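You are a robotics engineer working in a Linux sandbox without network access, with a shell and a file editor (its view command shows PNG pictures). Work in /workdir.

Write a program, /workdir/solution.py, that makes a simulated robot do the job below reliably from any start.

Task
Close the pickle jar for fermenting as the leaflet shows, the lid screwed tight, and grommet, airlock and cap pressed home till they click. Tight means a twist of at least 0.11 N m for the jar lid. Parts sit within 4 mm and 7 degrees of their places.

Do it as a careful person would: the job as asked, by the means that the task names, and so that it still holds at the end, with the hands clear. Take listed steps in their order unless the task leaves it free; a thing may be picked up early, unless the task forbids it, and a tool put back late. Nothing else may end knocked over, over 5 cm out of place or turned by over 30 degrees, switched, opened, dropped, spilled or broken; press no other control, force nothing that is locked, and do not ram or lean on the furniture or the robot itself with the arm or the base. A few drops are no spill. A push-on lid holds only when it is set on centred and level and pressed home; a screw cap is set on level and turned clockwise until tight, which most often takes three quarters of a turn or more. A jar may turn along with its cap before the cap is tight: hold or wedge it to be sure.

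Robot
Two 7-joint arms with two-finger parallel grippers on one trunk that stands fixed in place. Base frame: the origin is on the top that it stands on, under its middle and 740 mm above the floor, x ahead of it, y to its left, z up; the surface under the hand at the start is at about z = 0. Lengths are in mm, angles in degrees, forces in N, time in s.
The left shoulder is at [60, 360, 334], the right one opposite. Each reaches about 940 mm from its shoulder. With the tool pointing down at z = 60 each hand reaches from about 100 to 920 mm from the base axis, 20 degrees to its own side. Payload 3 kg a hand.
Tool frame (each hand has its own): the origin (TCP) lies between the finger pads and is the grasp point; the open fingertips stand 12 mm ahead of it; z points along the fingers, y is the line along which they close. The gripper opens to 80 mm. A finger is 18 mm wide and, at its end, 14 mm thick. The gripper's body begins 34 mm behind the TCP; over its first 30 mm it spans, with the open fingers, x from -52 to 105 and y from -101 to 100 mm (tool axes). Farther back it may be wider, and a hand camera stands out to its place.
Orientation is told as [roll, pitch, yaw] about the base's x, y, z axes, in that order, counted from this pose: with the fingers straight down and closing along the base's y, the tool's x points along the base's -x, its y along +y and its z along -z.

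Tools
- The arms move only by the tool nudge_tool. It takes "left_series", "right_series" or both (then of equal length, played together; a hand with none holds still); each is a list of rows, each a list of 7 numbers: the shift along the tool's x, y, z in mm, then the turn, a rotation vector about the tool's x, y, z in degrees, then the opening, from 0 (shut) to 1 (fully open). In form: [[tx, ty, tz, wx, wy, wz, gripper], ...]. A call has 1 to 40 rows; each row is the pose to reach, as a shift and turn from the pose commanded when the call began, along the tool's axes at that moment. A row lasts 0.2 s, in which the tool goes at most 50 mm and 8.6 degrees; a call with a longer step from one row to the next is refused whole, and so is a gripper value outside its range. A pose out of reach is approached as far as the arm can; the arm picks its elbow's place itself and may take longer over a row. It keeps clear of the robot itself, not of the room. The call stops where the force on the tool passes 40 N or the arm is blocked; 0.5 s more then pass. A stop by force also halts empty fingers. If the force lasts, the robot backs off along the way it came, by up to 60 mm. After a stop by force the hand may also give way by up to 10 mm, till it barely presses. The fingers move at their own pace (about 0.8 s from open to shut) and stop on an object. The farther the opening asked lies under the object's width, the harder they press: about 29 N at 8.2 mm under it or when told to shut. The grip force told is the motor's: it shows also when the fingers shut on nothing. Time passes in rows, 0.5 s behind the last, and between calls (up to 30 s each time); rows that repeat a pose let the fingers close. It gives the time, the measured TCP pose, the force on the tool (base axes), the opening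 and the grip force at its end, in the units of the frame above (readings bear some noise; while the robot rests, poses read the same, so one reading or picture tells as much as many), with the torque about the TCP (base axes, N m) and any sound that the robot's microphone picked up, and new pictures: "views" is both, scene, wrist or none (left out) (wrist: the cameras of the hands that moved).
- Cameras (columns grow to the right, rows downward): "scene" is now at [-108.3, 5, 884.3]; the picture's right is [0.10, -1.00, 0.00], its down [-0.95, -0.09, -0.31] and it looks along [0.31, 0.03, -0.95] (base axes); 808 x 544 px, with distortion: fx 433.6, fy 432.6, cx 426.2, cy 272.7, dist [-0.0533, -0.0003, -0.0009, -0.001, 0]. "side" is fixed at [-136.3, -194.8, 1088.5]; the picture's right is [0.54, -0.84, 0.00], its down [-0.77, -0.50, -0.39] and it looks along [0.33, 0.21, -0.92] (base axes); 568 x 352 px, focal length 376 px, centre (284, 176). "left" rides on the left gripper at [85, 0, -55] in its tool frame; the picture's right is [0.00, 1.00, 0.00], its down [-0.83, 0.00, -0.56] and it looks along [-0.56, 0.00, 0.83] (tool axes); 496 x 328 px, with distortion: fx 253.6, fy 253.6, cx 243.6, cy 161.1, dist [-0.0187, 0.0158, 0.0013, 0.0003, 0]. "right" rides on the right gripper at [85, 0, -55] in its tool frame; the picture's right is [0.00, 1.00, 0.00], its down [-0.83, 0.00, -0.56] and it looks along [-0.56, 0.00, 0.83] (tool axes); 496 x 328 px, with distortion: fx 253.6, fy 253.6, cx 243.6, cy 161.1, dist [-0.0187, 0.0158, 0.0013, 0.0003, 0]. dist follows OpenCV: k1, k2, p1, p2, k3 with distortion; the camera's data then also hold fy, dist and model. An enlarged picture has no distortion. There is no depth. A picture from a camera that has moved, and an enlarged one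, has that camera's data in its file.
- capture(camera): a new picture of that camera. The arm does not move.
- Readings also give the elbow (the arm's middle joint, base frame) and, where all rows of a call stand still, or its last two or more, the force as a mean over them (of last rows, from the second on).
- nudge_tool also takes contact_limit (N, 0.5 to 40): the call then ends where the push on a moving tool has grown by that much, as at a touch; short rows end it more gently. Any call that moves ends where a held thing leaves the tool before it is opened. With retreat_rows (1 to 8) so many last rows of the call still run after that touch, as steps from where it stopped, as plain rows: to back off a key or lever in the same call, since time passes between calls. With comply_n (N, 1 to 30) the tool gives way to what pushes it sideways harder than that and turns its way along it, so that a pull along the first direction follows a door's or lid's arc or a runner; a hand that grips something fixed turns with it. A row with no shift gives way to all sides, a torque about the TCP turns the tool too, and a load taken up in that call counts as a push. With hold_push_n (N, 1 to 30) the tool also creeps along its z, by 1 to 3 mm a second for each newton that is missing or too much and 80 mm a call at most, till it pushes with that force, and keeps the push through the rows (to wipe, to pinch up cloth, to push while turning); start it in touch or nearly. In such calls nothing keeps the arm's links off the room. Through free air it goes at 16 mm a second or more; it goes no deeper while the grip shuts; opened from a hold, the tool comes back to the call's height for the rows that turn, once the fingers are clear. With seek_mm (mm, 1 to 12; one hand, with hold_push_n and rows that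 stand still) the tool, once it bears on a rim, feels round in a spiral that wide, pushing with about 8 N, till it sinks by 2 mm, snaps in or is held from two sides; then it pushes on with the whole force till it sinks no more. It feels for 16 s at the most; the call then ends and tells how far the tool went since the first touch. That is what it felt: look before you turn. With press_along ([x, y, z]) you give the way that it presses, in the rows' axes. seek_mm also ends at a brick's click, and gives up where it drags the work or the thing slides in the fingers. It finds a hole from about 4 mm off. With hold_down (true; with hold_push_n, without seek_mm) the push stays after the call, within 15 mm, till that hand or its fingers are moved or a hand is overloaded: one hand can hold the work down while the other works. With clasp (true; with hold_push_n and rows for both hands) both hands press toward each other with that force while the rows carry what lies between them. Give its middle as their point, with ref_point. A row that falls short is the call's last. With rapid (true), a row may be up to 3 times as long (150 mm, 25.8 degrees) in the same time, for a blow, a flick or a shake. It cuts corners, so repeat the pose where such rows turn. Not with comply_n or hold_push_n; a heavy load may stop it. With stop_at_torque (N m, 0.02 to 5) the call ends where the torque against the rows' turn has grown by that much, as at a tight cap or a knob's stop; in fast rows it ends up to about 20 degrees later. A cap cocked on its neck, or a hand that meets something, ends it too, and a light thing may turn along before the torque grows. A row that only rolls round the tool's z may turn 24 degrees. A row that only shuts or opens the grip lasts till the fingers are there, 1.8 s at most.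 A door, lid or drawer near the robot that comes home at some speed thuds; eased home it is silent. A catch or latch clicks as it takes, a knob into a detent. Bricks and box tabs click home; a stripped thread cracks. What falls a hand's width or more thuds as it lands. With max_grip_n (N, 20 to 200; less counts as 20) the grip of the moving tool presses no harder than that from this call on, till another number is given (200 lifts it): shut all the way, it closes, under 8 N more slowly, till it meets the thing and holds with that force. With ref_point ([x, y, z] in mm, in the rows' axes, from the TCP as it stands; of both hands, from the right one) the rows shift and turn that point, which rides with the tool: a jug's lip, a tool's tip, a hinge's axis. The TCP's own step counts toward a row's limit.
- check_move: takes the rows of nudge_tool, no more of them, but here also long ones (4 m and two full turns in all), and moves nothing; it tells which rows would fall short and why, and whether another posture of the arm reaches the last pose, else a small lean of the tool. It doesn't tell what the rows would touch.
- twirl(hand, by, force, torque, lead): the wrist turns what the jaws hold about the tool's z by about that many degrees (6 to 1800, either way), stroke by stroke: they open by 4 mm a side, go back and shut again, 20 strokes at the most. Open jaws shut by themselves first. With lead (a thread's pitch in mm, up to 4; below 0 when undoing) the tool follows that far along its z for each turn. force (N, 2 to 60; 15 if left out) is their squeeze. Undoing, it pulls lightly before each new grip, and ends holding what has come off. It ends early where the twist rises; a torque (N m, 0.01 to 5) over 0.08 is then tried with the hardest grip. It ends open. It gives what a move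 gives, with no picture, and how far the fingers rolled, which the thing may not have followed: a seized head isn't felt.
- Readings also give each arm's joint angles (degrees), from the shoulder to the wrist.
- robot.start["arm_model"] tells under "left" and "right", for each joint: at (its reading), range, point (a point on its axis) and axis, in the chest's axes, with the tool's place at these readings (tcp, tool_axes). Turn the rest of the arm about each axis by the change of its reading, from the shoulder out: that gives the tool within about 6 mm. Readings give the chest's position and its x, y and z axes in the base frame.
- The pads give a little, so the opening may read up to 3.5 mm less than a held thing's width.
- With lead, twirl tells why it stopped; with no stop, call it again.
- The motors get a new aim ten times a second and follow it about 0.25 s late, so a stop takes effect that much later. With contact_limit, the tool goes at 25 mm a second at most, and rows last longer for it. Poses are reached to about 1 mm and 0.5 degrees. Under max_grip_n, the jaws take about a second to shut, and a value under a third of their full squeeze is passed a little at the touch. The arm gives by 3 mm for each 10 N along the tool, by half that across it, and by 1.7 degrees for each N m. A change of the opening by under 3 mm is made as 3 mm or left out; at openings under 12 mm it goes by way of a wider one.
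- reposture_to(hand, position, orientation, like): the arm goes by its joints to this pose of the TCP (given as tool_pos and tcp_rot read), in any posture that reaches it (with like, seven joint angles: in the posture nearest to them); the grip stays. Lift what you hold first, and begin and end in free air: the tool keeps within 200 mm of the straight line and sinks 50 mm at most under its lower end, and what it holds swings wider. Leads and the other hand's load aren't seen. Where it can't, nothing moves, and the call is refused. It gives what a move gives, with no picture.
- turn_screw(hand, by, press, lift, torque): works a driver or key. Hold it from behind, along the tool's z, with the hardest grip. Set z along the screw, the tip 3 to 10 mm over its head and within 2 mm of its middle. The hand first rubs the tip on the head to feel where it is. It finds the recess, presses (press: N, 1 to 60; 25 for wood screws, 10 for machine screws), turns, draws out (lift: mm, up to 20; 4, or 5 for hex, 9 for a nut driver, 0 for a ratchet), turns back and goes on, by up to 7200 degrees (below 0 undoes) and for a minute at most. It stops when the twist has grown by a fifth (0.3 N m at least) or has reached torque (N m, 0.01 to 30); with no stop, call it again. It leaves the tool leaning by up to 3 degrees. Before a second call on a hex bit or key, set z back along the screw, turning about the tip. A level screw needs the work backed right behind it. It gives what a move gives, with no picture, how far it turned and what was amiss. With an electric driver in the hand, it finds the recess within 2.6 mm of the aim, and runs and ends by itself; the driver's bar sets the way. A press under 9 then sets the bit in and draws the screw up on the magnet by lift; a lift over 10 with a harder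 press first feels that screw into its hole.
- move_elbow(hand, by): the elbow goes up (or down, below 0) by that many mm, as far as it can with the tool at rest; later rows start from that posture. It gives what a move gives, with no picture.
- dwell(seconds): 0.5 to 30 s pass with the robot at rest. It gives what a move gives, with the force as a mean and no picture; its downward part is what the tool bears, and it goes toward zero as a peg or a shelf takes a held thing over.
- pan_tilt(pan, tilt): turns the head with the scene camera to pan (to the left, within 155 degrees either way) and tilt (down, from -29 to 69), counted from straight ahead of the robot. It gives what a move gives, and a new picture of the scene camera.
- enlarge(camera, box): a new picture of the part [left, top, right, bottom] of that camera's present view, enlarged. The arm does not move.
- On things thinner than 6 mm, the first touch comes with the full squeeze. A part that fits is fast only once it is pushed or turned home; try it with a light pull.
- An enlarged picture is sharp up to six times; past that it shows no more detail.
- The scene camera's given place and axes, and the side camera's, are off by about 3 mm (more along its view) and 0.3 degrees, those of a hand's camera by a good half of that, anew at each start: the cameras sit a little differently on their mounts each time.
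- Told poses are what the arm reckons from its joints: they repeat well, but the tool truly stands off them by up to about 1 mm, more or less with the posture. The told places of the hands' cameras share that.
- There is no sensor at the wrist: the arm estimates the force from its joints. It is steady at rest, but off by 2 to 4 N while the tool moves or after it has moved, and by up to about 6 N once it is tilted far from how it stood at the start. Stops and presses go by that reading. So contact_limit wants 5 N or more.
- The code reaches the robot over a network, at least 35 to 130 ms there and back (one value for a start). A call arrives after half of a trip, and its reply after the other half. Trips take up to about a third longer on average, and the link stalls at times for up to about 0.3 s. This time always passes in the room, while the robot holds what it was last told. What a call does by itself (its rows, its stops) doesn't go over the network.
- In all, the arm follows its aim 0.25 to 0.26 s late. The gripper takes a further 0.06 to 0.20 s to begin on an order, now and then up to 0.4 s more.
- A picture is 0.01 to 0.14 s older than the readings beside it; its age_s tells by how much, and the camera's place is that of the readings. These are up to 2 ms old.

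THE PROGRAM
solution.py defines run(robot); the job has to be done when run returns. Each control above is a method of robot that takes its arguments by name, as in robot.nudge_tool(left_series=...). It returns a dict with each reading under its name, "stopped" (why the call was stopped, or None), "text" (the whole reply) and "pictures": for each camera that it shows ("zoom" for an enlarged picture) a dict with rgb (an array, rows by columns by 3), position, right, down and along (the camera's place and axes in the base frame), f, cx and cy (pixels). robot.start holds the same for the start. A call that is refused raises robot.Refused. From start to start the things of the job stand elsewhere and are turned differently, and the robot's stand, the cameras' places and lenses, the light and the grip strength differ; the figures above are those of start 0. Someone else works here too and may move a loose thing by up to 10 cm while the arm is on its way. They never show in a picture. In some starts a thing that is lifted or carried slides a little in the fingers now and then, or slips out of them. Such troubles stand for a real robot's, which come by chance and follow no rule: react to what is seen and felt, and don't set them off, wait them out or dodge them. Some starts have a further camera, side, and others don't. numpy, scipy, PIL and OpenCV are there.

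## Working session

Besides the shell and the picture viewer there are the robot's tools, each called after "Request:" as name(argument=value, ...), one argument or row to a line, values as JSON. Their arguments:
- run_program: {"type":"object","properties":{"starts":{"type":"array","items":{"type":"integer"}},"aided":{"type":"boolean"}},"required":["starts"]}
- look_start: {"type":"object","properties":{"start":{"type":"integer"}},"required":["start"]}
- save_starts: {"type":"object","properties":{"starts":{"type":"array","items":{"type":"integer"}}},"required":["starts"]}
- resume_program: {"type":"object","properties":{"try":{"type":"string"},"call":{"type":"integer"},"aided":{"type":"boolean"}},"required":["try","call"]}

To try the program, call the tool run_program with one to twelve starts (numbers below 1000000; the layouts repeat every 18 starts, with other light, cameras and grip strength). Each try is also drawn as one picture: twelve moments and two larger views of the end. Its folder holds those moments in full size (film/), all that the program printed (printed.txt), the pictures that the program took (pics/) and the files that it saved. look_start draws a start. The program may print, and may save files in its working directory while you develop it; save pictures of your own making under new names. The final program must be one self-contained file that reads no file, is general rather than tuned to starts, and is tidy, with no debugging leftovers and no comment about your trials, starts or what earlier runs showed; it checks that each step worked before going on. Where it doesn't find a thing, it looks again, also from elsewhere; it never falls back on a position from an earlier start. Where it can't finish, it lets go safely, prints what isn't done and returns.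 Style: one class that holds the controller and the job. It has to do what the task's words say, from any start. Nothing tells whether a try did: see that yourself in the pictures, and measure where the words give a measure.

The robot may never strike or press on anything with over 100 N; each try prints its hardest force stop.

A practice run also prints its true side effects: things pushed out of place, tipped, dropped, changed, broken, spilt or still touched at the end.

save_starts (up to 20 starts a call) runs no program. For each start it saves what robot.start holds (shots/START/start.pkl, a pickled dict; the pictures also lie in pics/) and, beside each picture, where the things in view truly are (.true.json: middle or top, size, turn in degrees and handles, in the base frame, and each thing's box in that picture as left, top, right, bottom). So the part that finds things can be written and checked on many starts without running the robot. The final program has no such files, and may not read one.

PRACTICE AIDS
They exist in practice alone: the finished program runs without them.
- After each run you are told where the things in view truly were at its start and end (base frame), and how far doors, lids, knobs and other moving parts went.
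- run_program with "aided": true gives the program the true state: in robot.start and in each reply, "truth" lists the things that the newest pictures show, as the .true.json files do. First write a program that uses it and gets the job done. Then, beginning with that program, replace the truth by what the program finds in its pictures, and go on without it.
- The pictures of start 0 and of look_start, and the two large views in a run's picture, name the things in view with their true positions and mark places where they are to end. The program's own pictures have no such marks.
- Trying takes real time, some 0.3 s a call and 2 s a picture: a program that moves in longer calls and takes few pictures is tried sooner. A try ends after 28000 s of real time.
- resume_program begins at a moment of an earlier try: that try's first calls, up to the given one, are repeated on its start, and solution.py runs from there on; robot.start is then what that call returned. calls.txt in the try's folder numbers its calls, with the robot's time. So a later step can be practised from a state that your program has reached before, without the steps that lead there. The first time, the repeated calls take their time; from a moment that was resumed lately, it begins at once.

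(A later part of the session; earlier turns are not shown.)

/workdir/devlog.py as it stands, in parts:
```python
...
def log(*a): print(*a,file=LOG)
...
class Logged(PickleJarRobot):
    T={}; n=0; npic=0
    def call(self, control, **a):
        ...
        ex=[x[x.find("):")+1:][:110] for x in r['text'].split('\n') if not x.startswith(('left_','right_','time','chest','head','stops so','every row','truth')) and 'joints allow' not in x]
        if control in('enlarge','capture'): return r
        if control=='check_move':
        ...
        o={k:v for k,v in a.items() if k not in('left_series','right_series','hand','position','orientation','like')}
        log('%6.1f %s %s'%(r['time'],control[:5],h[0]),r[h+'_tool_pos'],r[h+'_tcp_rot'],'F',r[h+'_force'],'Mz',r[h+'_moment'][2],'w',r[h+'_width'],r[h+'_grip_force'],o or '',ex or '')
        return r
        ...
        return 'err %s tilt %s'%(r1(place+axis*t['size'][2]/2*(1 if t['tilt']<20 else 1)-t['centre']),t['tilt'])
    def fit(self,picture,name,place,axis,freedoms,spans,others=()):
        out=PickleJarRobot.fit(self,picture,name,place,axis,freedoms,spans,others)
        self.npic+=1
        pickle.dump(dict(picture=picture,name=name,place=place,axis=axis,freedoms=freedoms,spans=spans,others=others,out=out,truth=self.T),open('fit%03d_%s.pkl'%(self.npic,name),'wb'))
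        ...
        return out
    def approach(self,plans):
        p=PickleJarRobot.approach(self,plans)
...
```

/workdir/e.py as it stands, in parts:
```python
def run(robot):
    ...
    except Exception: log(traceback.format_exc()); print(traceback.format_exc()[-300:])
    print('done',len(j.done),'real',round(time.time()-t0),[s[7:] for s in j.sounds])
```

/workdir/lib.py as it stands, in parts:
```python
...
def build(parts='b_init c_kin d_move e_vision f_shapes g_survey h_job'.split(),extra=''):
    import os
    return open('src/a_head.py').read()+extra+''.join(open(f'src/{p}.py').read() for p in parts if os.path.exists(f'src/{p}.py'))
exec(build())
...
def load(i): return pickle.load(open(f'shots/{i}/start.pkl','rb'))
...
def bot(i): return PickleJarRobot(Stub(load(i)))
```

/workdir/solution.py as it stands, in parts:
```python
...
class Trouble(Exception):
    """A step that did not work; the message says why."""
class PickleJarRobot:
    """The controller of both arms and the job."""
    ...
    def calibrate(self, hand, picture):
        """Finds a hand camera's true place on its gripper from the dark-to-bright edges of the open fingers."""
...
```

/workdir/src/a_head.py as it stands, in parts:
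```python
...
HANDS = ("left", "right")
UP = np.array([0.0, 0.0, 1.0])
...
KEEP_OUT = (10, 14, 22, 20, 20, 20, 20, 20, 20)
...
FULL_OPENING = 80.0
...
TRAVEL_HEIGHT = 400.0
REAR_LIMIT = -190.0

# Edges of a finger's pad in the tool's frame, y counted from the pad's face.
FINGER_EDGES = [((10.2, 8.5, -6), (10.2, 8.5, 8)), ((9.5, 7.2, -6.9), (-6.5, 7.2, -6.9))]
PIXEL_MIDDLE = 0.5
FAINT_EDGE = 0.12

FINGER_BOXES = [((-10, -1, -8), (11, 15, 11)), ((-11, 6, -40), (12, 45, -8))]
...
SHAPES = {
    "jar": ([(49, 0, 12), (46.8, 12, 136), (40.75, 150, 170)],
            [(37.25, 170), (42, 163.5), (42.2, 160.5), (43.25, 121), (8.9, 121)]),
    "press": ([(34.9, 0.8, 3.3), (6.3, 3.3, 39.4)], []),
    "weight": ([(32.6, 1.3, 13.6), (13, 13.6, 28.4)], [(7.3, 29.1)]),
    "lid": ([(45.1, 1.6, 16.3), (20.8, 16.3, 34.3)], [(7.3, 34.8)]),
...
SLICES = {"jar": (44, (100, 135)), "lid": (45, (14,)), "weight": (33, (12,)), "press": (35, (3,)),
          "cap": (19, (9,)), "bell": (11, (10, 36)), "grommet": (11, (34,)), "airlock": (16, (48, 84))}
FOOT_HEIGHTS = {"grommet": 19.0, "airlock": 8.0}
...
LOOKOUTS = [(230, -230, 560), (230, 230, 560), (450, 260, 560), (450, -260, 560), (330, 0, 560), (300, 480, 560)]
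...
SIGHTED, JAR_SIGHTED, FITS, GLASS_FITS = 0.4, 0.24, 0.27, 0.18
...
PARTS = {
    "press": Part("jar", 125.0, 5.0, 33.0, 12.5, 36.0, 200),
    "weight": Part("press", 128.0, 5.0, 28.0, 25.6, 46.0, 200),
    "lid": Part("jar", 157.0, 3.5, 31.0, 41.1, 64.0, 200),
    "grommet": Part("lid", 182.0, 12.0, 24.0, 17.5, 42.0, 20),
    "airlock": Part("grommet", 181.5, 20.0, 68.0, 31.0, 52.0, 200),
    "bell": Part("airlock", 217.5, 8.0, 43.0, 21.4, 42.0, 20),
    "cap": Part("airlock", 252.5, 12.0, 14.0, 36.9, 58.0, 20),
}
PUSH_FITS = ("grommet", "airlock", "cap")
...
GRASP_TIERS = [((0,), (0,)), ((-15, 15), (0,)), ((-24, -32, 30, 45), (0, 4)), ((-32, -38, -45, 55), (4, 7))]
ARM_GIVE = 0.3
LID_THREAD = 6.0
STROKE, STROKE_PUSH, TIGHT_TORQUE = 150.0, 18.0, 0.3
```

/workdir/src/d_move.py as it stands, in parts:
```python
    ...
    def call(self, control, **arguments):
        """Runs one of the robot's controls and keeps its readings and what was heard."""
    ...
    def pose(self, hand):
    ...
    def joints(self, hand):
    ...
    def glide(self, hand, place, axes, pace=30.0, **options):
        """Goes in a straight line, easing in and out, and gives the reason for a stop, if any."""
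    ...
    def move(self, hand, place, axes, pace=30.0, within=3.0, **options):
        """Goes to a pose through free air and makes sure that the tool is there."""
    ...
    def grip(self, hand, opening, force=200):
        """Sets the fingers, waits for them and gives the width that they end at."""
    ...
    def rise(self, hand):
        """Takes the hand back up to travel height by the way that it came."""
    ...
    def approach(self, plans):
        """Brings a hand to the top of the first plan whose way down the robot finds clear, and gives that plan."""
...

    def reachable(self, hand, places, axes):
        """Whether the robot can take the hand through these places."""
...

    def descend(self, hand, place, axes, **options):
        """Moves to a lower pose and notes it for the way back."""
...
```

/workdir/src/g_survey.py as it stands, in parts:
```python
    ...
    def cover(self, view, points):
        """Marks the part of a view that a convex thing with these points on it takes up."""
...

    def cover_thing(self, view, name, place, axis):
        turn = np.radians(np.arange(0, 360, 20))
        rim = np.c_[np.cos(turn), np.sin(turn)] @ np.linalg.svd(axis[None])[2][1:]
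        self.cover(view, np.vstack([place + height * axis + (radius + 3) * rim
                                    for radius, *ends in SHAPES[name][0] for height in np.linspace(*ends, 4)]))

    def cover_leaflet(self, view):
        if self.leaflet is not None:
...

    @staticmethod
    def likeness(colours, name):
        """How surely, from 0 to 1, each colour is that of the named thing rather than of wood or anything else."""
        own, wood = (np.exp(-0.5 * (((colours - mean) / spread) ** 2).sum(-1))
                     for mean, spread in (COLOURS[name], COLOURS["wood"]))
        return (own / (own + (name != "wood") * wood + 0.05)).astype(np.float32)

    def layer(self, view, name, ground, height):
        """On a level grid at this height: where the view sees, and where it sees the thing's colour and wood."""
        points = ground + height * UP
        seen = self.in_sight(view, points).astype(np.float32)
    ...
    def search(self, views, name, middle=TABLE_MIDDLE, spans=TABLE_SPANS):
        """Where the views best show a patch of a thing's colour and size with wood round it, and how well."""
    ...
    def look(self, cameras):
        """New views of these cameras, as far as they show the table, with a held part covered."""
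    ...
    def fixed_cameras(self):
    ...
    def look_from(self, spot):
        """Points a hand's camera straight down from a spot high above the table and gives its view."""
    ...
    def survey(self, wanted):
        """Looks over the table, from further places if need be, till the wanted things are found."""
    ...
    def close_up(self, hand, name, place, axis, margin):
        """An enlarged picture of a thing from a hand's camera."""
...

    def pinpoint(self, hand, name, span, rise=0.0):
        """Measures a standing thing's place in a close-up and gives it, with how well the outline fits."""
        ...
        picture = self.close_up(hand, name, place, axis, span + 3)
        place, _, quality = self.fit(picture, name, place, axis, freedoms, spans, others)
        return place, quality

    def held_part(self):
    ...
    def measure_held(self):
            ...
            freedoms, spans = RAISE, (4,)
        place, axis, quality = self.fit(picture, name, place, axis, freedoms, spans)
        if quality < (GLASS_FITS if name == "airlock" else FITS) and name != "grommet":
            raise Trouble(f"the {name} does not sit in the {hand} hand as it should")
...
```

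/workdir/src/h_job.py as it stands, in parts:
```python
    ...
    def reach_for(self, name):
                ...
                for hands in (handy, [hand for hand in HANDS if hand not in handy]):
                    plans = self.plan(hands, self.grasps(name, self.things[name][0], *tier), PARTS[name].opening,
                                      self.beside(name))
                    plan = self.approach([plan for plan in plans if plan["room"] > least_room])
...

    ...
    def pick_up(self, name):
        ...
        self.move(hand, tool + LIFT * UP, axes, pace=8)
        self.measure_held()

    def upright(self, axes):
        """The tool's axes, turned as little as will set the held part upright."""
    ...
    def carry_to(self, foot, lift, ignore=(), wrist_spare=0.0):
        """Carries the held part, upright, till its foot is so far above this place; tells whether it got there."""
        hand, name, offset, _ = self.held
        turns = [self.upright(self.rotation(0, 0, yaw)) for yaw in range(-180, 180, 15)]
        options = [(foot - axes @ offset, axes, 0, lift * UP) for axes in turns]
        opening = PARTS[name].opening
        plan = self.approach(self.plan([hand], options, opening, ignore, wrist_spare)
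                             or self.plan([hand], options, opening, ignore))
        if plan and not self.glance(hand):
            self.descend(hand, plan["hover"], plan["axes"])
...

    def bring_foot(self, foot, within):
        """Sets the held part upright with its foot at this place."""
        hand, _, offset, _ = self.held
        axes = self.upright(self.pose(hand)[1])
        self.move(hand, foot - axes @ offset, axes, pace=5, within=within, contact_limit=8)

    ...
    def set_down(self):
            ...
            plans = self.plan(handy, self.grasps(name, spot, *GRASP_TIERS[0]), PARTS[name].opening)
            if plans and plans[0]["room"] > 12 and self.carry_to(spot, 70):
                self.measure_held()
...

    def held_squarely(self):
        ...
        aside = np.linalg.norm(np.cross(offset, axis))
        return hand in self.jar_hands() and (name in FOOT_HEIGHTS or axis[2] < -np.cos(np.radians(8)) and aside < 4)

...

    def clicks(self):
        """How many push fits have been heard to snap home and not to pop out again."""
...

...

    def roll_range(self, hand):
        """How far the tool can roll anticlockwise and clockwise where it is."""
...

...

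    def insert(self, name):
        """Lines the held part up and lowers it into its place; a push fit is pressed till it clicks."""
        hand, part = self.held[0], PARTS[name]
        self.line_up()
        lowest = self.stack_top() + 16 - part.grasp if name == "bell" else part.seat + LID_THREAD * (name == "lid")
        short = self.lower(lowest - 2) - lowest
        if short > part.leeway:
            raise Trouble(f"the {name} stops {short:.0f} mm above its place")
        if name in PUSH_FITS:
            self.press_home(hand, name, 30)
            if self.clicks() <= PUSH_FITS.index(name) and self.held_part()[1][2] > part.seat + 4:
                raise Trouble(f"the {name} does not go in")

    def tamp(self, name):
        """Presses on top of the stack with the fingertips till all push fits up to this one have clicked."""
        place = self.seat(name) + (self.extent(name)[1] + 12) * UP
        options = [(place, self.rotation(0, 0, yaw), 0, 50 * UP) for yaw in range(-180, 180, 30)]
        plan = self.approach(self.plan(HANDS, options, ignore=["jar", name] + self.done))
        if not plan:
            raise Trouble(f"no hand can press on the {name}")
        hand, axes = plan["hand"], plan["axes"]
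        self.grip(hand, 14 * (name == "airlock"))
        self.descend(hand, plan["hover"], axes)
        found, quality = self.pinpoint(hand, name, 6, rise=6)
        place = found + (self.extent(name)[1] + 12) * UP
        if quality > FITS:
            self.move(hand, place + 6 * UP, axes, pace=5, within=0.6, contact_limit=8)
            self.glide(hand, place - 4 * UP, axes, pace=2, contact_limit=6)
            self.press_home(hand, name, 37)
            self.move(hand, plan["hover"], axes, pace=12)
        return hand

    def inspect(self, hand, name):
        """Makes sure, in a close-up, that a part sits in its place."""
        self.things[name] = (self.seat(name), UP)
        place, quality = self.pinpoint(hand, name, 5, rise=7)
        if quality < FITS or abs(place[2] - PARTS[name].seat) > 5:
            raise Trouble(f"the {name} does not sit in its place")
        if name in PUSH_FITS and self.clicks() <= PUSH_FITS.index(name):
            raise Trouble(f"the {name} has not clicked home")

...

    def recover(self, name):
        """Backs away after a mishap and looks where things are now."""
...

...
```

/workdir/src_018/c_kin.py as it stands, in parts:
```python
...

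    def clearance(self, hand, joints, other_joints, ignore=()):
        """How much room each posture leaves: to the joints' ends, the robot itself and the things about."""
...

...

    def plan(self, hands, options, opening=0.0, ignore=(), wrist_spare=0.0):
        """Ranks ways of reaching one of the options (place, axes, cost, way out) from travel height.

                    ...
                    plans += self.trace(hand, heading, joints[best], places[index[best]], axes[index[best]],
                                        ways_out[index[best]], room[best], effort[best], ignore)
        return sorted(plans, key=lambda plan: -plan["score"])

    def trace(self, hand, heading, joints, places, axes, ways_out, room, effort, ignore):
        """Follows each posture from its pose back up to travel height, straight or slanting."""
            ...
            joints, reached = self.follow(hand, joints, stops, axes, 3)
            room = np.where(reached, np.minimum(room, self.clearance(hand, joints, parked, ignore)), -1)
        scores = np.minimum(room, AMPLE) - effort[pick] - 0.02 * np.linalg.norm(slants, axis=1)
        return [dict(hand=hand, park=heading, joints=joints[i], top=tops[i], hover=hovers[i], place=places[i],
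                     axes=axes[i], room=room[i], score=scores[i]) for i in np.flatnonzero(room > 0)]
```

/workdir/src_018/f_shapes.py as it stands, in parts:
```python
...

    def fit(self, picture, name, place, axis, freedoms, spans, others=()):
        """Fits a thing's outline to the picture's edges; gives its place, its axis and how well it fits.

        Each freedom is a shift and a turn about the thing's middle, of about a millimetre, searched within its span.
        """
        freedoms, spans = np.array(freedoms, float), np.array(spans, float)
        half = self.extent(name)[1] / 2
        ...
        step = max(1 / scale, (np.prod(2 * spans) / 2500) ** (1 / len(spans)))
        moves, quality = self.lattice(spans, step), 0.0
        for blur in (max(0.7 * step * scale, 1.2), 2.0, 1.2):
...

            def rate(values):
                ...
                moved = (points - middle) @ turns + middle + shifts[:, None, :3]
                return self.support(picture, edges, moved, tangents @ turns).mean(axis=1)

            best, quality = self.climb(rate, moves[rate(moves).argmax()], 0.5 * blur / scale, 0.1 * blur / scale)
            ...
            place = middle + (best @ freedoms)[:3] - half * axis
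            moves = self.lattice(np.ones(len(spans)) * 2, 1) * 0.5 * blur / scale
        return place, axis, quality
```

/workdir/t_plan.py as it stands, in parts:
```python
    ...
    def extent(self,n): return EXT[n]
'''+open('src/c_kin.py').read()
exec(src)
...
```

```bash
cd /workdir
grep -B40 "nudge.*left the tool" runs/019_*/log.txt | grep -E "== insert|== set_down|left the tool" | cut -c1-110 | sed 's/runs.019_//'; for s in runs/019_*; do grep -A400 "nudge.*left the tool" $s/log.txt | grep FIT | head -1 | cut -c1-120; done
python3 - <<'F'
def sub(f,a,b,n=1):
    s=open('/workdir/src/'+f).read(); assert s.count(a)>=1,(f,a); open('/workdir/src/'+f,'w').write(s.replace(a,b))
sub('f_shapes.py','def fit(self, picture, name, place, axis, freedoms, spans, others=()):','def fit(self, picture, name, place, axis, freedoms, spans, others=(), trust=0.0):')
sub('f_shapes.py','''searched within its span.
''','''searched within its span.
        The given pose is kept unless another fits better by about as much as it is trusted.
''')
sub('f_shapes.py','moves, quality = self.lattice(spans, step), 0.0','moves, moved_so_far, quality = self.lattice(spans, step), 0.0, 0.0')
sub('f_shapes.py','''                return self.support(picture, edges, moved, tangents @ turns).mean(axis=1)
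''','''                far = ((moved_so_far + values) ** 2).sum(axis=1)
                return self.support(picture, edges, moved, tangents @ turns).mean(axis=1) + trust * 4 / (far + 4)
''')
sub('f_shapes.py','''            moves = self.lattice(np.ones(len(spans)) * 2, 1) * 0.5 * blur / scale
        return place, axis, quality''','''            moves, moved_so_far = self.lattice(np.ones(len(spans)) * 2, 1) * 0.5 * blur / scale, moved_so_far + best
        return place, axis, quality - trust * 4 / (moved_so_far @ moved_so_far + 4)''')
F
cat > t_chain.py <<'F'
from lib import *
from multiprocessing import Pool
def chains(name):
    C=[]
    for r in sorted(glob.glob('runs/01[89]_*')):
        cur=None;base=None
        for f in sorted(glob.glob(r+'/fit*.pkl')):
            n=f.split('_')[-1][:-4]
            if n not in (name,PARTS[name].base): continue
            d=pickle.load(open(f,'rb')); held=len(d['spans'])==3 and d['spans'][0]==7
            if n==name and held:
                if d['place'][2]<60 and cur is None: cur=[]
                if cur is not None: cur.append(d)
                if cur and base is not None and d['place'][2]>150 and len(cur)>=3: C.append((f,cur,base)); cur=None
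            elif n==name: cur=None; base=None
            elif cur: base=d
    return C
def ev(a):
    name,shape,trust=a; j=bot(0); O=[]
    if shape: SHAPES[name]=shape
    for f,cur,b in CH[name]:
        P,R,_=cur[0]['picture']['hand']; off,ax=(cur[0]['place']-P)@R,cur[0]['axis']@R
        for d in cur:
            P,R,_=d['picture']['hand']; pl,axw,q=P+R@off,R@ax,0
            if trust<9: pl,axw,q=j.fit(d['picture'],name,pl,axw,d['freedoms'],d['spans'],(),trust)
            off,ax=(pl-P)@R,axw@R
        t=d['truth'][name]; tb=b['truth'][PARTS[name].base]
        e=pl+axw*t['size'][2]/2-t['centre']; eb=b['out'][0]-tb['centre']; eb[2]=0; x=j.unit(R[:,0]*[1,1,0])
        O.append(((e-eb)@x,(e-eb)@R[:,1],e[2],np.degrees(np.arccos(min(1,axw[2])))-t['tilt'],q))
    O=np.array(O); return '%s %s %s n%d mean %s sd %s max %s'%(name,shape or '',trust,len(O),O.mean(0).round(1),O.std(0).round(1),np.abs(O).max(0).round(1)[:4])
if __name__=='__main__':
    names=sys.argv[1].split(); CH={n:chains(n) for n in names}
    jobs=eval(sys.argv[2])
    with Pool(8) as p: print('\n'.join(p.map(ev,jobs)))
F
nproc; OMP_NUM_THREADS=1 python3 t_chain.py 'press weight lid airlock bell cap' '[(n,None,t) for n in names for t in (0,.04,.08,9)]'
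```

```text
start19/log.txt-== set_down
start19/log.txt-== insert lid
start19/log.txt: 194.4 nudge r [300.5, -20.7, 108.0] [-0.1, -0.2, 100.0] F [-0.9, -1.2, -1.9] Mz -0.0
start24/log.txt-== insert lid
start24/log.txt: 168.2 nudge r [8.4, 200.3, 189.7] [0.1, 0.1, 89.9] F [0.8, -2.0, -1.7] Mz -0.14 w 0.
start29/log.txt-== insert bell
start29/log.txt-== insert cap
start29/log.txt: 457.1 nudge l [117.8, -175.1, 187.9] [-0.1, 0.3, -109.8] F [1.2, -0.2, -0.7] Mz 0.0 
   FIT047 lid [301.7, -19.7, 0.0] moved [1.7, 0.3, 0.0] lean 0.0 q 0.64 err [-0.3, -0.7, 0.0] tilt 0
   FIT040 lid [-21.4, 217.0, 0.0] moved [2.6, 5.0, 0.0] lean 0.0 q 0.76 err [-0.4, -1.0, 0.0] tilt 0
   FIT094 cap [152.7, -55.7, 0.0] moved [-2.3, 1.8, 0.0] lean 0.0 q 0.71 err [-0.3, -0.7, -0.5] tilt 180
2
press  0 n21 mean [ 0.2 -0.1 -0.4 -0.8  0.6] sd [0.4 0.4 0.5 0.5 0. ] max [1.2 1.1 1.3 1.7]
press  0.04 n21 mean [ 0.2 -0.1 -0.3 -0.8  0.6] sd [0.4 0.4 0.5 0.5 0. ] max [1.3 1.1 1.2 1.7]
press  0.08 n21 mean [ 0.2 -0.1 -0.3 -0.8  0.6] sd [0.4 0.4 0.5 0.5 0. ] max [1.3 1.1 1.2 1.8]
press  9 n21 mean [ 0.3 -0.1  0.2  0.   0. ] sd [0.6 0.4 0.9 0.3 0. ] max [1.9 1.1 3.5 0.7]
weight  0 n19 mean [-0.5 -0.2 -0.3 -0.5  0.5] sd [0.5 0.4 0.5 0.9 0. ] max [1.5 0.9 1.2 1.7]
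weight  0.04 n19 mean [-0.4 -0.2 -0.3 -0.7  0.5] sd [0.5 0.4 0.5 0.7 0. ] max [1.4 0.9 1.2 1.7]
weight  0.08 n19 mean [-0.4 -0.2 -0.3 -0.6  0.5] sd [0.5 0.4 0.4 0.6 0. ] max [1.2 0.9 1.1 1.7]
weight  9 n19 mean [-0.1 -0.2  0.3  0.1  0. ] sd [0.6 0.4 1.3 0.3 0. ] max [1.4 0.9 5.5 0.6]
lid  0 n18 mean [ 0.8 -0.1 -0.2 -0.2  0.5] sd [0.3 0.5 0.4 0.5 0. ] max [1.4 1.  1.1 1.1]
lid  0.04 n18 mean [ 0.8 -0.1 -0.2 -0.2  0.5] sd [0.3 0.5 0.4 0.5 0. ] max [1.4 1.  1.1 0.8]
lid  0.08 n18 mean [ 0.8 -0.1 -0.2 -0.2  0.5] sd [0.3 0.5 0.4 0.5 0. ] max [1.4 1.  1.1 0.9]
lid  9 n18 mean [ 0.8 -0.1  1.2  0.3  0. ] sd [1.2 0.5 3.  1.7 0. ] max [ 5.   1.  11.3  6.9]
airlock  0 n17 mean [-0.1 -0.   0.1  0.1  0.4] sd [0.5 0.3 0.4 0.4 0. ] max [1.1 0.8 1.  0.9]
airlock  0.04 n17 mean [ 0.  -0.   0.2  0.1  0.4] sd [0.4 0.3 0.4 0.4 0. ] max [0.8 0.8 0.9 0.9]
airlock  0.08 n17 mean [-0.  -0.   0.1  0.   0.4] sd [0.4 0.3 0.4 0.4 0. ] max [0.9 0.8 0.9 0.9]
airlock  9 n17 mean [-0.3 -0.  -0.1  0.1  0. ] sd [0.6 0.3 0.4 0.4 0. ] max [1.3 0.8 1.1 0.7]
bell  0 n17 mean [ 0.1 -0.   0.2  0.1  0.6] sd [0.9 0.5 0.6 1.1 0. ] max [1.6 0.9 1.7 3. ]
bell  0.04 n17 mean [ 0.2 -0.   0.3  0.1  0.6] sd [0.7 0.5 0.5 0.8 0. ] max [1.3 0.9 1.5 2.7]
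bell  0.08 n17 mean [ 0.1 -0.   0.2  0.   0.6] sd [0.7 0.5 0.5 0.7 0. ] max [1.3 0.9 1.3 2.2]
bell  9 n17 mean [-0.1 -0.  -0.   0.   0. ] sd [0.5 0.5 0.6 0.3 0. ] max [1.  0.9 2.2 0.8]
cap  0 n9 mean [ -0.5   0.2  -0.5 -19.9   0.6] sd [ 1.1  0.4  0.7 56.2  0. ] max [  2.3   1.    1.8 178.8]
cap  0.04 n9 mean [ -0.2   0.2  -0.3 -19.9   0.6] sd [ 0.9  0.4  0.6 56.1  0. ] max [  2.    1.    1.3 178.6]
cap  0.08 n9 mean [ -0.    0.2  -0.  -19.6   0.6] sd [ 0.7  0.4  0.5 56.2  0.1] max [  1.2   1.    0.8 178.7]
cap  9 n9 mean [ -0.    0.2   0.1 -19.6   0. ] sd [ 0.7  0.4  0.5 55.9  0. ] max [  1.3   1.    1.4 177.8]
```

```bash
cd /workdir && python3 - <<'F'
import glob,re,collections,numpy as np
G=dict(press=125+33,weight=128+28,lid=163+31,grommet=182+23.5,airlock=181.5+68,bell=279,cap=252.5+14)
S=collections.defaultdict(list); N=collections.defaultdict(list)
for f in sorted(glob.glob('runs/01[89]_*/log.txt')):
    cur=None
    for l in open(f):
        if l.startswith('=='): cur=l.split()[2] if l.startswith('== insert') else None; ins=cur
        m=re.search(r'nudge . \[(.*?)\] \[(.*?)\] F \[(.*?)\]',l)
        if m and cur and "'contact_limit': 6.0" in l:
            S[cur].append('%.1f%s'%(float(m.group(1).split(',')[2])-G[cur],'' if 'force on the tool' in l else '~')+('t' if abs(float(m.group(2).split(',')[1]))>9 else '')); cur=None
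        if m and 'snap' in l and ins: N[ins].append('%.1f/%.0f'%(float(m.group(1).split(',')[2])-G[ins],float(m.group(3).split(',')[2])))
for k in S: print(k,' '.join(S[k]))
for k in N: print('snap',k,' '.join(N[k]))
F
sed -n '/== insert grommet/,/== inspect/p' runs/019_start20/log.txt | grep -A30 "contact_limit.: 6" | cut -c1-130 | sed -E "s/ nudge//; s/Mz [-0-9.]+//; s/\{.*\}//" | head -12;  sed -n '/== insert airlock/,/== inspect/p' runs/019_start20/log.txt | grep -A30 "contact_limit.: 6" | cut -c1-130 | sed -E "s/ nudge//; s/Mz [-0-9.]+//; s/\{.*\}//" | head -12
```

```text
press 0.8 0.0 0.0~ 0.3 0.7 1.2 0.1~ 5.1 0.2 0.6 1.0 1.5 -0.3~ 1.7~ 1.0 1.9 1.3~ 0.5 1.8~ 0.9 -0.1
weight 0.8~ 5.3 0.2 1.1 -0.1 1.1 1.2 -0.2 0.4 -0.1 -0.1 0.1~ -1.0 0.9 -0.4~ 0.1 0.1~ 0.5~ 0.3
lid 0.5 11.0 0.4 0.7 0.9 0.7 1.9 7.0 0.0 0.2 -0.1 1.1 0.5 4.6 1.4 0.7 0.0~ 1.7
grommet 1.7 1.4 1.8 2.0 0.6 7.3 7.6 1.9 1.7 11.3t 2.0 9.5 2.8 8.2 1.8 1.5 7.5
airlock 0.9 0.9 0.9 7.6 0.7 1.7 1.8 0.1 1.5 2.4t 0.8 0.4 1.5 1.7 1.0 0.9 1.2
bell 0.7~ 2.7~ 0.4~ 2.1~ 1.1~ 0.2~ -0.4~ -1.1~ -1.6~ -2.0~ -1.4~ -1.2~ -1.6~ -1.7~ -1.8~ -1.1~ -2.4~
cap 2.1 2.6~ 3.4 2.6 11.5 10.8 11.2 10.4 2.4 2.2 1.9
snap grommet 0.5/15 0.1/15 0.7/24 0.5/24 0.4/28 0.5/24 0.4/26 0.2/24 0.2/16 0.7/10 1.7/29 1.5/16 0.6/28 0.3/7 0.2/23 0.3/28
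snap airlock -0.3/24 -0.3/22 -0.3/25 -0.3/24 -0.1/23 0.5/24 0.4/10 -1.1/24 0.4/25 1.2/26 -0.2/28 -0.7/23 0.0/28 0.5/24 -0.2/24 -0.5/23 0.7/28
snap cap 0.3/18 1.0/19 0.8/21 0.8/26 -4.6/24 -5.5/28 2.1/10 0.8/16 -0.2/27 -0.4/25 0.8/15 0.6/1
 369.1 r [173.1, 58.6, 213.1] [0.2, -0.4, 119.7] F [-1.5, 0.8, 1.8]  w 21.5 23.0  [": the force 
 370.2 r [173.1, 59.1, 210.9] [0.1, -0.5, 119.7] F [-0.9, 0.5, 2.1]  w 21.5 23.2  
 371.4 r [172.9, 59.1, 208.7] [0.1, -0.4, 119.7] F [-0.9, 0.7, 1.6]  w 21.5 23.6  
 372.5 r [173.2, 59.1, 207.1] [0.1, -0.4, 119.7] F [-0.8, 0.9, 4.4]  w 21.5 22.8  
 373.7 r [173.2, 59.3, 207.0] [0.1, -0.4, 119.7] F [-1.5, -1.7, 11.4]  w 21.5 23.1  
 374.9 r [173.3, 59.3, 206.9] [0.0, -0.5, 119.7] F [-4.0, -0.6, 16.2]  w 21.5 22.8  
 376.1 r [173.3, 59.4, 206.8] [0.0, -0.6, 119.7] F [-3.4, -3.8, 23.3]  w 21.5 23.6  
 377.2 r [172.9, 59.1, 206.0] [0.0, -0.5, 119.8] F [-4.4, -5.1, 24.1]  w 21.5 23.0  ['heard: snap']
 378.4 r [173.0, 59.3, 206.1] [0.1, -0.5, 119.8] F [-4.5, -3.2, 12.7]  w 21.5 23.1  
 380.2 r [172.7, 59.0, 206.0] [0.1, -0.5, 119.7] F [-0.3, 0.6, 1.0]  w 37.4 0.1  
 382.0 r [173.1, 59.5, 252.7] [0.0, -0.5, 119.7] F [-0.1, -1.4, -0.2]  w 37.4 0.0  
 382.9 r [173.0, 58.8, 255.4] [0.1, -0.5, 119.7] F [-0.4, -1.2, 0.1]  w 37.4 0.0  
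 419.2 r [172.9, 59.2, 251.3] [-0.3, -0.3, 120.3] F [-0.8, -0.8, 3.9]  w 31.5 49.9  [": the for
 420.4 r [172.9, 59.2, 251.2] [-0.2, -0.3, 120.3] F [-1.0, -2.1, 8.1]  w 31.5 49.9  
 421.6 r [173.0, 59.4, 251.1] [-0.1, -0.2, 120.3] F [-1.8, -4.8, 15.2]  w 31.5 50.3  
 422.7 r [173.1, 59.6, 251.1] [-0.1, -0.2, 120.3] F [-2.2, -6.4, 20.0]  w 31.5 50.0  
 423.9 r [173.1, 59.5, 251.0] [-0.2, -0.3, 120.3] F [-2.9, -6.4, 25.5]  w 31.5 50.1  
 424.9 r [173.1, 59.6, 250.9] [-0.2, -0.3, 120.3] F [-3.3, -6.7, 27.9]  w 31.5 49.5  
 425.6 r [173.2, 59.6, 250.8] [-0.2, -0.3, 120.3] F [-3.6, -7.2, 30.0]  w 31.5 50.0  
 426.8 r [173.0, 59.0, 249.9] [-0.2, -0.5, 120.3] F [-0.8, -2.7, 9.6]  w 31.5 50.2  ['heard: snap']
 428.2 r [173.0, 58.8, 249.9] [-0.2, -0.6, 120.3] F [-0.1, -0.5, 2.0]  w 41.6 0.0  
 429.9 r [172.7, 59.4, 297.8] [-0.1, -0.1, 120.3] F [-1.0, -1.3, -0.2]  w 41.6 0.1  
 430.7 r [173.8, 59.7, 300.4] [0.0, -0.1, 120.3] F [-1.6, -1.6, -0.6]  w 41.6 0.1  
== inspect right airlock
```

```bash
cd /workdir && python3 - <<'F'
def sub(f,a,b,n=1):
    s=open('/workdir/src/'+f).read(); assert s.count(a)>=1,(f,a); open('/workdir/src/'+f,'w').write(s.replace(a,b))
def swap(f,a,b,new):
    s=open('/workdir/src/'+f).read(); i=s.index(a); k=s.index(b,i) if b else len(s); open('/workdir/src/'+f,'w').write(s[:i]+new+s[k:])
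sub('a_head.py','REAR_LIMIT = -190.0','REAR_LIMIT = -190.0\nLEAST_BEND = 35.0\nPOSTURE_DOUBT = 12.0')
sub('a_head.py','FAINT_EDGE = 0.12','FAINT_EDGE = 0.12\nTRUST = 0.08')
sub('a_head.py','ARM_GIVE = 0.3','ARM_GIVE = 0.3\nFULL_PUSH = 36.0')
sub('a_head.py','"airlock", 252.5, 12.0','"airlock", 253.0, 5.0')
sub('a_head.py','"grommet", 181.5, 20.0','"grommet", 181.5, 12.0')
swap('c_kin.py','    def clearance(','    @staticmethod\n    def finger_balls','''    def link_gap(self, hand, joints):
        """How far each posture keeps the links from the things, the arm off the table and the elbow from straight."""
        centres, radii, frame = self.bulk(hand, joints), self.balls[:, 3], self.ball_frame
        links = (frame >= 3) & (frame < 8)
        return np.min([self.room_gap(centres[:, links], radii[links] + POSTURE_DOUBT), joints[:, 3] - LEAST_BEND,
                       2 * (centres[..., 2] - radii)[:, frame >= 3].min(axis=1) - 6], axis=0)

    def clearance(self, hand, joints, other_joints, ignore=()):
        """How much room each posture leaves: to the joints' ends, the robot itself and the things about."""
        centres, radii, frame = self.bulk(hand, joints), self.balls[:, 3], self.ball_frame
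        other = self.bulk(self.other(hand), other_joints)[0]
        moving, far, near = frame >= 3, frame >= 6, frame <= 2
        padded = radii + np.take(KEEP_OUT, frame)
        margin = np.minimum(joints - self.joint_range[:, 0], self.joint_range[:, 1] - joints).min(axis=1)
        return np.min([
            4 * margin - 8,
            self.gap(centres[:, moving], radii[moving], other, padded),
            self.gap(centres[:, far], radii[far], centres[:, near], padded[near]),
            self.gap(centres[:, frame == 8], radii[frame == 8], centres[:, frame == 5], radii[frame == 5]) + 15,
            self.fixed_gap(centres[:, moving], radii[moving], ignore),
            self.link_gap(hand, joints),
            (centres[:, moving, 0] - radii[moving]).min(axis=1) - REAR_LIMIT + 20,
        ], axis=0)

    def load_gap(self, hand, joints, load, shifts, ignore):
        """How much room a part has, shifted so far from its pose, while the arm carries it in each posture."""
        name, place, axis = load
        points = self.surface(name, place, axis)[::3] + shifts[:, None]
        radii, arm = np.zeros(points.shape[1]), self.ball_frame <= 4
        return np.min([self.gap(points, radii, self.bulk(hand, joints)[:, arm], self.balls[arm, 3]),
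                       self.gap(points, radii, self.mast[:, :3], self.mast[:, 3]),
                       self.room_gap(points, radii, ignore) + 5], axis=0)

''')
sub('c_kin.py','def plan(self, hands, options, opening=0.0, ignore=(), wrist_spare=0.0):','def plan(self, hands, options, opening=0.0, ignore=(), load=None, wrist_spare=0.0):')
sub('c_kin.py','room[best], effort[best], ignore)','room[best], effort[best], ignore, load)')
sub('c_kin.py','room, effort, ignore):','room, effort, ignore, load):')
sub('c_kin.py','''parked, ignore)), -1)
''','''parked, ignore)), -1)
            if load:
                room = np.minimum(room, self.load_gap(hand, joints, load, stops - places, ignore))
''')
swap('g_survey.py','    def cover_thing(','    def cover_leaflet','''    def cover_thing(self, view, name, place, axis):
        self.cover(view, self.surface(name, place, axis, 3))

''')
sub('f_shapes.py','''    @staticmethod
    def behind(''','''    @staticmethod
    def surface(name, place, axis, margin=0.0):
        """Points all over a thing's mantle."""
        turn = np.radians(np.arange(0, 360, 18))
        rim = np.c_[np.cos(turn), np.sin(turn)] @ np.linalg.svd(axis[None])[2][1:]
        return np.vstack([place + height * axis + (radius + margin) * rim
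                          for radius, *ends in SHAPES[name][0] for height in np.linspace(*ends, 4)])

    @staticmethod
    def behind(''')
swap('d_move.py','    def reachable(','    def descend','''    def way_clear(self, hand, places, axes):
        """Whether the arm, as it will move from its present posture, stays clear on its way through these places."""
        corners, postures = [self.pose(hand)[0], *places], [self.joints(hand)[None]]
        for start, end in zip(corners, corners[1:]):
            for stop in np.linspace(start, end, 2 + int(np.linalg.norm(end - start) / 10))[1:]:
                postures.append(self.follow(hand, postures[-1], stop[None], axes[None], 3)[0])
        return self.link_gap(hand, np.vstack(postures)).min() > -3

    def reachable(self, hand, places, axes):
        """Whether the robot can take the hand through these places."""
        rows = [[*map(float, self.row(hand, place, axes)), self.opening[hand] / FULL_OPENING] for place in places]
        return (self.way_clear(hand, places, axes)
                and "fall short" not in self.call("check_move", **{hand + "_series": rows})["text"])

''')
sub('g_survey.py','def pinpoint(self, hand, name, span, rise=0.0):','def pinpoint(self, hand, name, span, rise=0.0, trust=0.0):')
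sub('g_survey.py','freedoms, spans, others)\n        return place, quality','freedoms, spans, others, trust)\n        return place, quality')
sub('g_survey.py','self.fit(picture, name, place, axis, freedoms, spans)\n','self.fit(picture, name, place, axis, freedoms, spans, trust=TRUST)\n')
sub('h_job.py','''PARTS[name].opening,
                                      self.beside(name))''','''PARTS[name].opening,
                                      self.beside(name), (name, *self.things[name]))''')
swap('h_job.py','        opening = PARTS[name].opening\n','        if plan and not self.glance','''        request = ([hand], options, PARTS[name].opening, ignore, (name, foot, UP))
        plan = self.approach(self.plan(*request, wrist_spare) or self.plan(*request))
''')
sub('h_job.py','''        self.move(hand, foot - axes @ offset, axes, pace=5''','''        if not self.way_clear(hand, [foot - axes @ offset], axes):
            raise Trouble(f"the {hand} arm has no room to set the {name} upright")
        self.move(hand, foot - axes @ offset, axes, pace=5''')
sub('h_job.py','hand, _, offset, _ = self.held\n        axes = self.upright','hand, name, offset, _ = self.held\n        axes = self.upright')
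sub('h_job.py','self.carry_to(spot, 70)','self.carry_to(spot + 5 * UP, 65)')
swap('h_job.py','    def clicks(','    def roll_range','''    def clicked(self):
        """Whether the part has been heard to snap home, and nothing to pop out since."""
        heard = " ".join(self.sounds)
        return heard.count("snap") > heard.count("pop")

    def press_home(self, hand):
        """Presses down step by step till it clicks or the full push has been held for a moment."""
        for _ in range(16):
            if self.clicked() or self.push(hand) > FULL_PUSH - 2:
                break
            place, axes = self.pose(hand)
            self.glide(hand, place - np.clip(ARM_GIVE * (FULL_PUSH - self.push(hand)), 1, 2.5) * UP, axes, pace=1)
        if not self.clicked():
            self.call("dwell", seconds=1.0)

''')
swap('h_job.py','    def insert(','    def recover(','''    def insert(self, name):
        """Lines the held part up and lowers it into its place, feeling round if it lands on the rim."""
        hand, part = self.held[0], PARTS[name]
        self.line_up()
        self.sounds, axes = [], self.pose(hand)[1]
        lowest = part.seat + LID_THREAD * (name == "lid")
        if name == "bell":
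            fingertips = self.pose(hand)[0][2] - np.abs(axes[2]) @ [11, 0, 12]
            lowest = self.stack_top() + 4 + self.held_part()[1][2] - fingertips
        across = np.array([np.cross(axes[:, 1], UP), axes[:, 1] * [1, 1, 0]])
        for shift in FEELING:
            self.bring_foot(np.r_[self.seat(name)[:2], self.stack_top() + 3] + shift @ across, 0.5)
            short = self.lower(lowest - 2) - lowest
            if short < part.leeway:
                return
            self.bring_foot(self.held_part()[1] + 5 * UP, 2)
        raise Trouble(f"the {name} stops {short:.0f} mm above its place")

    def over_stack(self, name, height):
        """Brings a free hand straight above a part on the jar, ready to go down to this height above its foot."""
        place = self.seat(name) + height * UP
        options = [(place, self.rotation(0, 0, yaw), 0, 50 * UP) for yaw in range(-180, 180, 30)]
        plan = self.approach(self.plan(HANDS, options, ignore=["jar", name] + self.done, wrist_spare=85 * (name == "lid")))
        if not plan:
            raise Trouble(f"no hand can reach the {name} on the jar")
        self.grip(plan["hand"], PARTS[name].opening)
        self.descend(plan["hand"], plan["hover"], plan["axes"])
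        return plan["hand"]

    def tamp(self, name):
        """Presses a push fit home from above with the fingertips; gives the hand."""
        height = self.extent(name)[1] + 12
        hand = self.over_stack(name, height)
        hover, axes = self.pose(hand)
        self.inspect(hand, name)
        place = self.seat(name) + height * UP
        self.grip(hand, 14 * (name == "airlock"))
        self.move(hand, place + 10 * UP, axes, pace=8, within=0.8, contact_limit=8)
        self.glide(hand, place - 4 * UP, axes, pace=2, contact_limit=6)
        self.press_home(hand)
        self.move(hand, hover, axes, pace=12)
        self.grip(hand, PARTS[name].opening)
        return hand

    def inspect(self, hand, name):
        """Makes sure, in a close-up, that a part sits in its place."""
        self.things[name] = (self.seat(name), UP)
        place, quality = self.pinpoint(hand, name, 5, rise=7, trust=TRUST)
        if quality < FITS or abs(place[2] - PARTS[name].seat) > 6:
            raise Trouble(f"the {name} does not sit in its place")

    def mount(self, name):
        """Takes a part and puts it in its place on the jar."""
        if not self.held:
            self.pick_up(name)
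        if not self.held_squarely():
            self.set_down()
            self.pick_up(name)
        hand = self.held[0]
        self.insert(name)
        if name == "lid":
            self.screw_lid(hand)
        else:
            # The cap is pressed only once it is let go: in the grip it would lever the airlock out.
            if name in ("grommet", "airlock"):
                self.press_home(hand)
            self.things[name] = (self.seat(name), UP)
            self.let_go(hand, 50)
            if name in PUSH_FITS and not self.clicked():
                hand = self.tamp(name)
        self.inspect(hand, name)
        if name in PUSH_FITS and "snap" not in " ".join(self.sounds):
            raise Trouble(f"the {name} has not clicked home")
        self.done.append(name)

''')
sub('h_job.py','''        self.measure_held()
        self.bring_foot(np.r_[self.seat(name)[:2], top + 3], 0.5)
''','''        self.measure_held()
''')
sub('h_job.py','''        return hand in self.jar_hands() and (name in FOOT_HEIGHTS or axis[2] < -np.cos(np.radians(8)) and aside < 4)''',
'''        square = axis[2] < -np.cos(np.radians(8)) and aside < 4
        return hand in self.jar_hands() and (square or name in (*FOOT_HEIGHTS, "cap"))''')
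sub('a_head.py','LID_THREAD = 6.0','LID_THREAD = 6.0\nFEELING = np.array([(0, 0), (1.8, 0), (-1.8, 0), (0, 1.5), (0, -1.5)])')
s=open('devlog.py').read()
s=s.replace('def fit(self,picture,name,place,axis,freedoms,spans,others=()):','def fit(self,picture,name,place,axis,freedoms,spans,others=(),trust=0.):').replace('freedoms,spans,others)\n','freedoms,spans,others,trust)\n')
s=s.replace("r[h+'_grip_force'],o or ''","r[h+'_grip_force'],np.round(r[h+'_joint angles']).astype(int).tolist() if r.get('stopped') and 'asked' not in r['stopped'] else '',o or ''")
s=s.replace("if control in('enlarge','capture')","self.heard+=[x[7:] for x in ex if x.startswith('heard')]+[x[7:] for x in r['text'].split('\\n') if x.startswith('heard')][:0]\n        ex=[x for x in ex if 'hardest press' not in x]\n        if control in('enlarge','capture')").replace("T={}; n=0;","T={}; heard=[]; n=0;")
s=s.replace("    def approach(self,plans):","    def way_clear(self,*a):\n        ok=PickleJarRobot.way_clear(self,*a)\n        if not ok: log('   WAY not clear')\n        return ok\n    def approach(self,plans):")
open('devlog.py','w').write(s)
s=open('e.py').read().replace("[s[7:] for s in j.sounds]","j.heard"); open('e.py','w').write(s)
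F
cat > e2.py <<'F'
def run(robot):
    j=Logged(robot); t0=time.time()
    for hand in HANDS: j.calibrate(hand, robot.start["pictures"][hand])
    j.survey(SLICES); rng=np.random.default_rng(int(abs(j.things['jar'][0][0])))
    for name in ('grommet','airlock','bell','cap'):
      try:
        j.pick_up(name); hand=j.held[0]; place,axes=j.pose(hand); w=j.reading[hand+'_width']
        j.move(hand,*j.way_back[hand][1]); j.way_back[hand]=j.way_back[hand][:1]
        row=j.row(hand,*j.way_back[hand][0]); row=row/np.linalg.norm(row[:3])*38
        rows=[[*map(float,row*k),(w+(10 if name=='grommet' else 4))/80] for k in (.5,1.5,2.5,3.5)]
        j.call('nudge_tool',**{hand+'_series':rows}); j.held=None; j.opening[hand]=w+10
        j.rise(hand); j.grip(hand,80)
        Logged.T=j.T={k:v for k,v in j.T.items() if k!=name}
        j.look([hand]+j.fixed_cameras()); t=j.T.get(name)
        if not t: print(name,'unseen'); continue
        c=np.array(t['centre']); print(name,t['centre'],t['tilt'],end='; ')
        j.things[name]=(c*[1,1,0],UP)
        if c[2]<-20: continue
        for k,yaws in enumerate([range(-180,180,30),None]):
            yaws=yaws or [y0+90,y0-90,y0+60,y0-60,y0+120,y0-120]
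            p=j.approach(j.plan(HANDS,[(c+40*UP,j.rotation(0,tl,y),abs(tl)/5,35*UP) for y in yaws for tl in (0,-20,25)],60,(name,)))
            if not p: break
            h=p['hand']; j.grip(h,80); j.look([h]); j.descend(h,p['hover'],p['axes']); y0=j.reading[h+'_tcp_rot'][2]; j.look([h])
            pic=j.close_up(h,name,c-j.extent(name)[1]/2*UP,UP,35)
            pickle.dump(dict(picture=pic,truth=j.T,name=name,things=dict(j.things)),open('drop_%s_%d.pkl'%(name,k),'wb'))
      except Exception: log(traceback.format_exc()); print(traceback.format_exc()[-200:]); j.held=None
    try: j.views=j.look_from(np.array(LOOKOUTS[0],float))+j.look_from(np.array(LOOKOUTS[1],float))+j.look(j.fixed_cameras())
    except Exception: log(traceback.format_exc())
    print(round(time.time()-t0))
F
cat > mk.sh <<'F'
python3 - "$1" <<'G'
import lib,sys
open('solution.py','w').write(lib.build()+open('devlog.py').read()+open(sys.argv[1] or 'e.py').read())
G
F
sh mk.sh e2.py && python3 -m pyflakes solution.py 2>/dev/null | head; python3 - <<'F'
from t_view import *
j,d=restore('runs/019_start32/view042.pkl'); print(j.things['lid'])
for tier in GRASP_TIERS:
  for h in HANDS:
    t0=time.time(); P=j.plan([h],j.grasps('lid',j.things['lid'][0],*tier),64,('lid',),('lid',*j.things['lid']))
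    print(tier,h,len(P),P and (round(P[0]['room']),P[0]['top'].round(),P[0]['joints'].round()),round(time.time()-t0,1))
j,d=restore('runs/019_start31/view097.pkl'); print(j.way_clear('right',[np.array([342.,-17,84]),np.array([342.,-17,14])],j.pose('right')[1]))
F
```

```text
(array([ 12., 220.,   0.]), array([0., 0., 1.]))
((0,), (0,)) left 0 [] 0.0
((0,), (0,)) right 0 [] 0.0
((-15, 15), (0,)) left 0 [] 0.0
((-15, 15), (0,)) right 6 (2, array([ 15., 211., 400.]), array([ -8.,  21., 108., 118., -21.,  55.,  -1.])) 0.6
((-24, -32, 30, 45), (0, 4)) left 16 (1, array([ -4., 201., 400.]), array([155., -46., -27., 145., -11., 123.,  11.])) 1.1
((-24, -32, 30, 45), (0, 4)) right 0 [] 1.1
((-32, -38, -45, 55), (4, 7)) left 0 [] 1.2
((-32, -38, -45, 55), (4, 7)) right 0 [] 0.3
False
```

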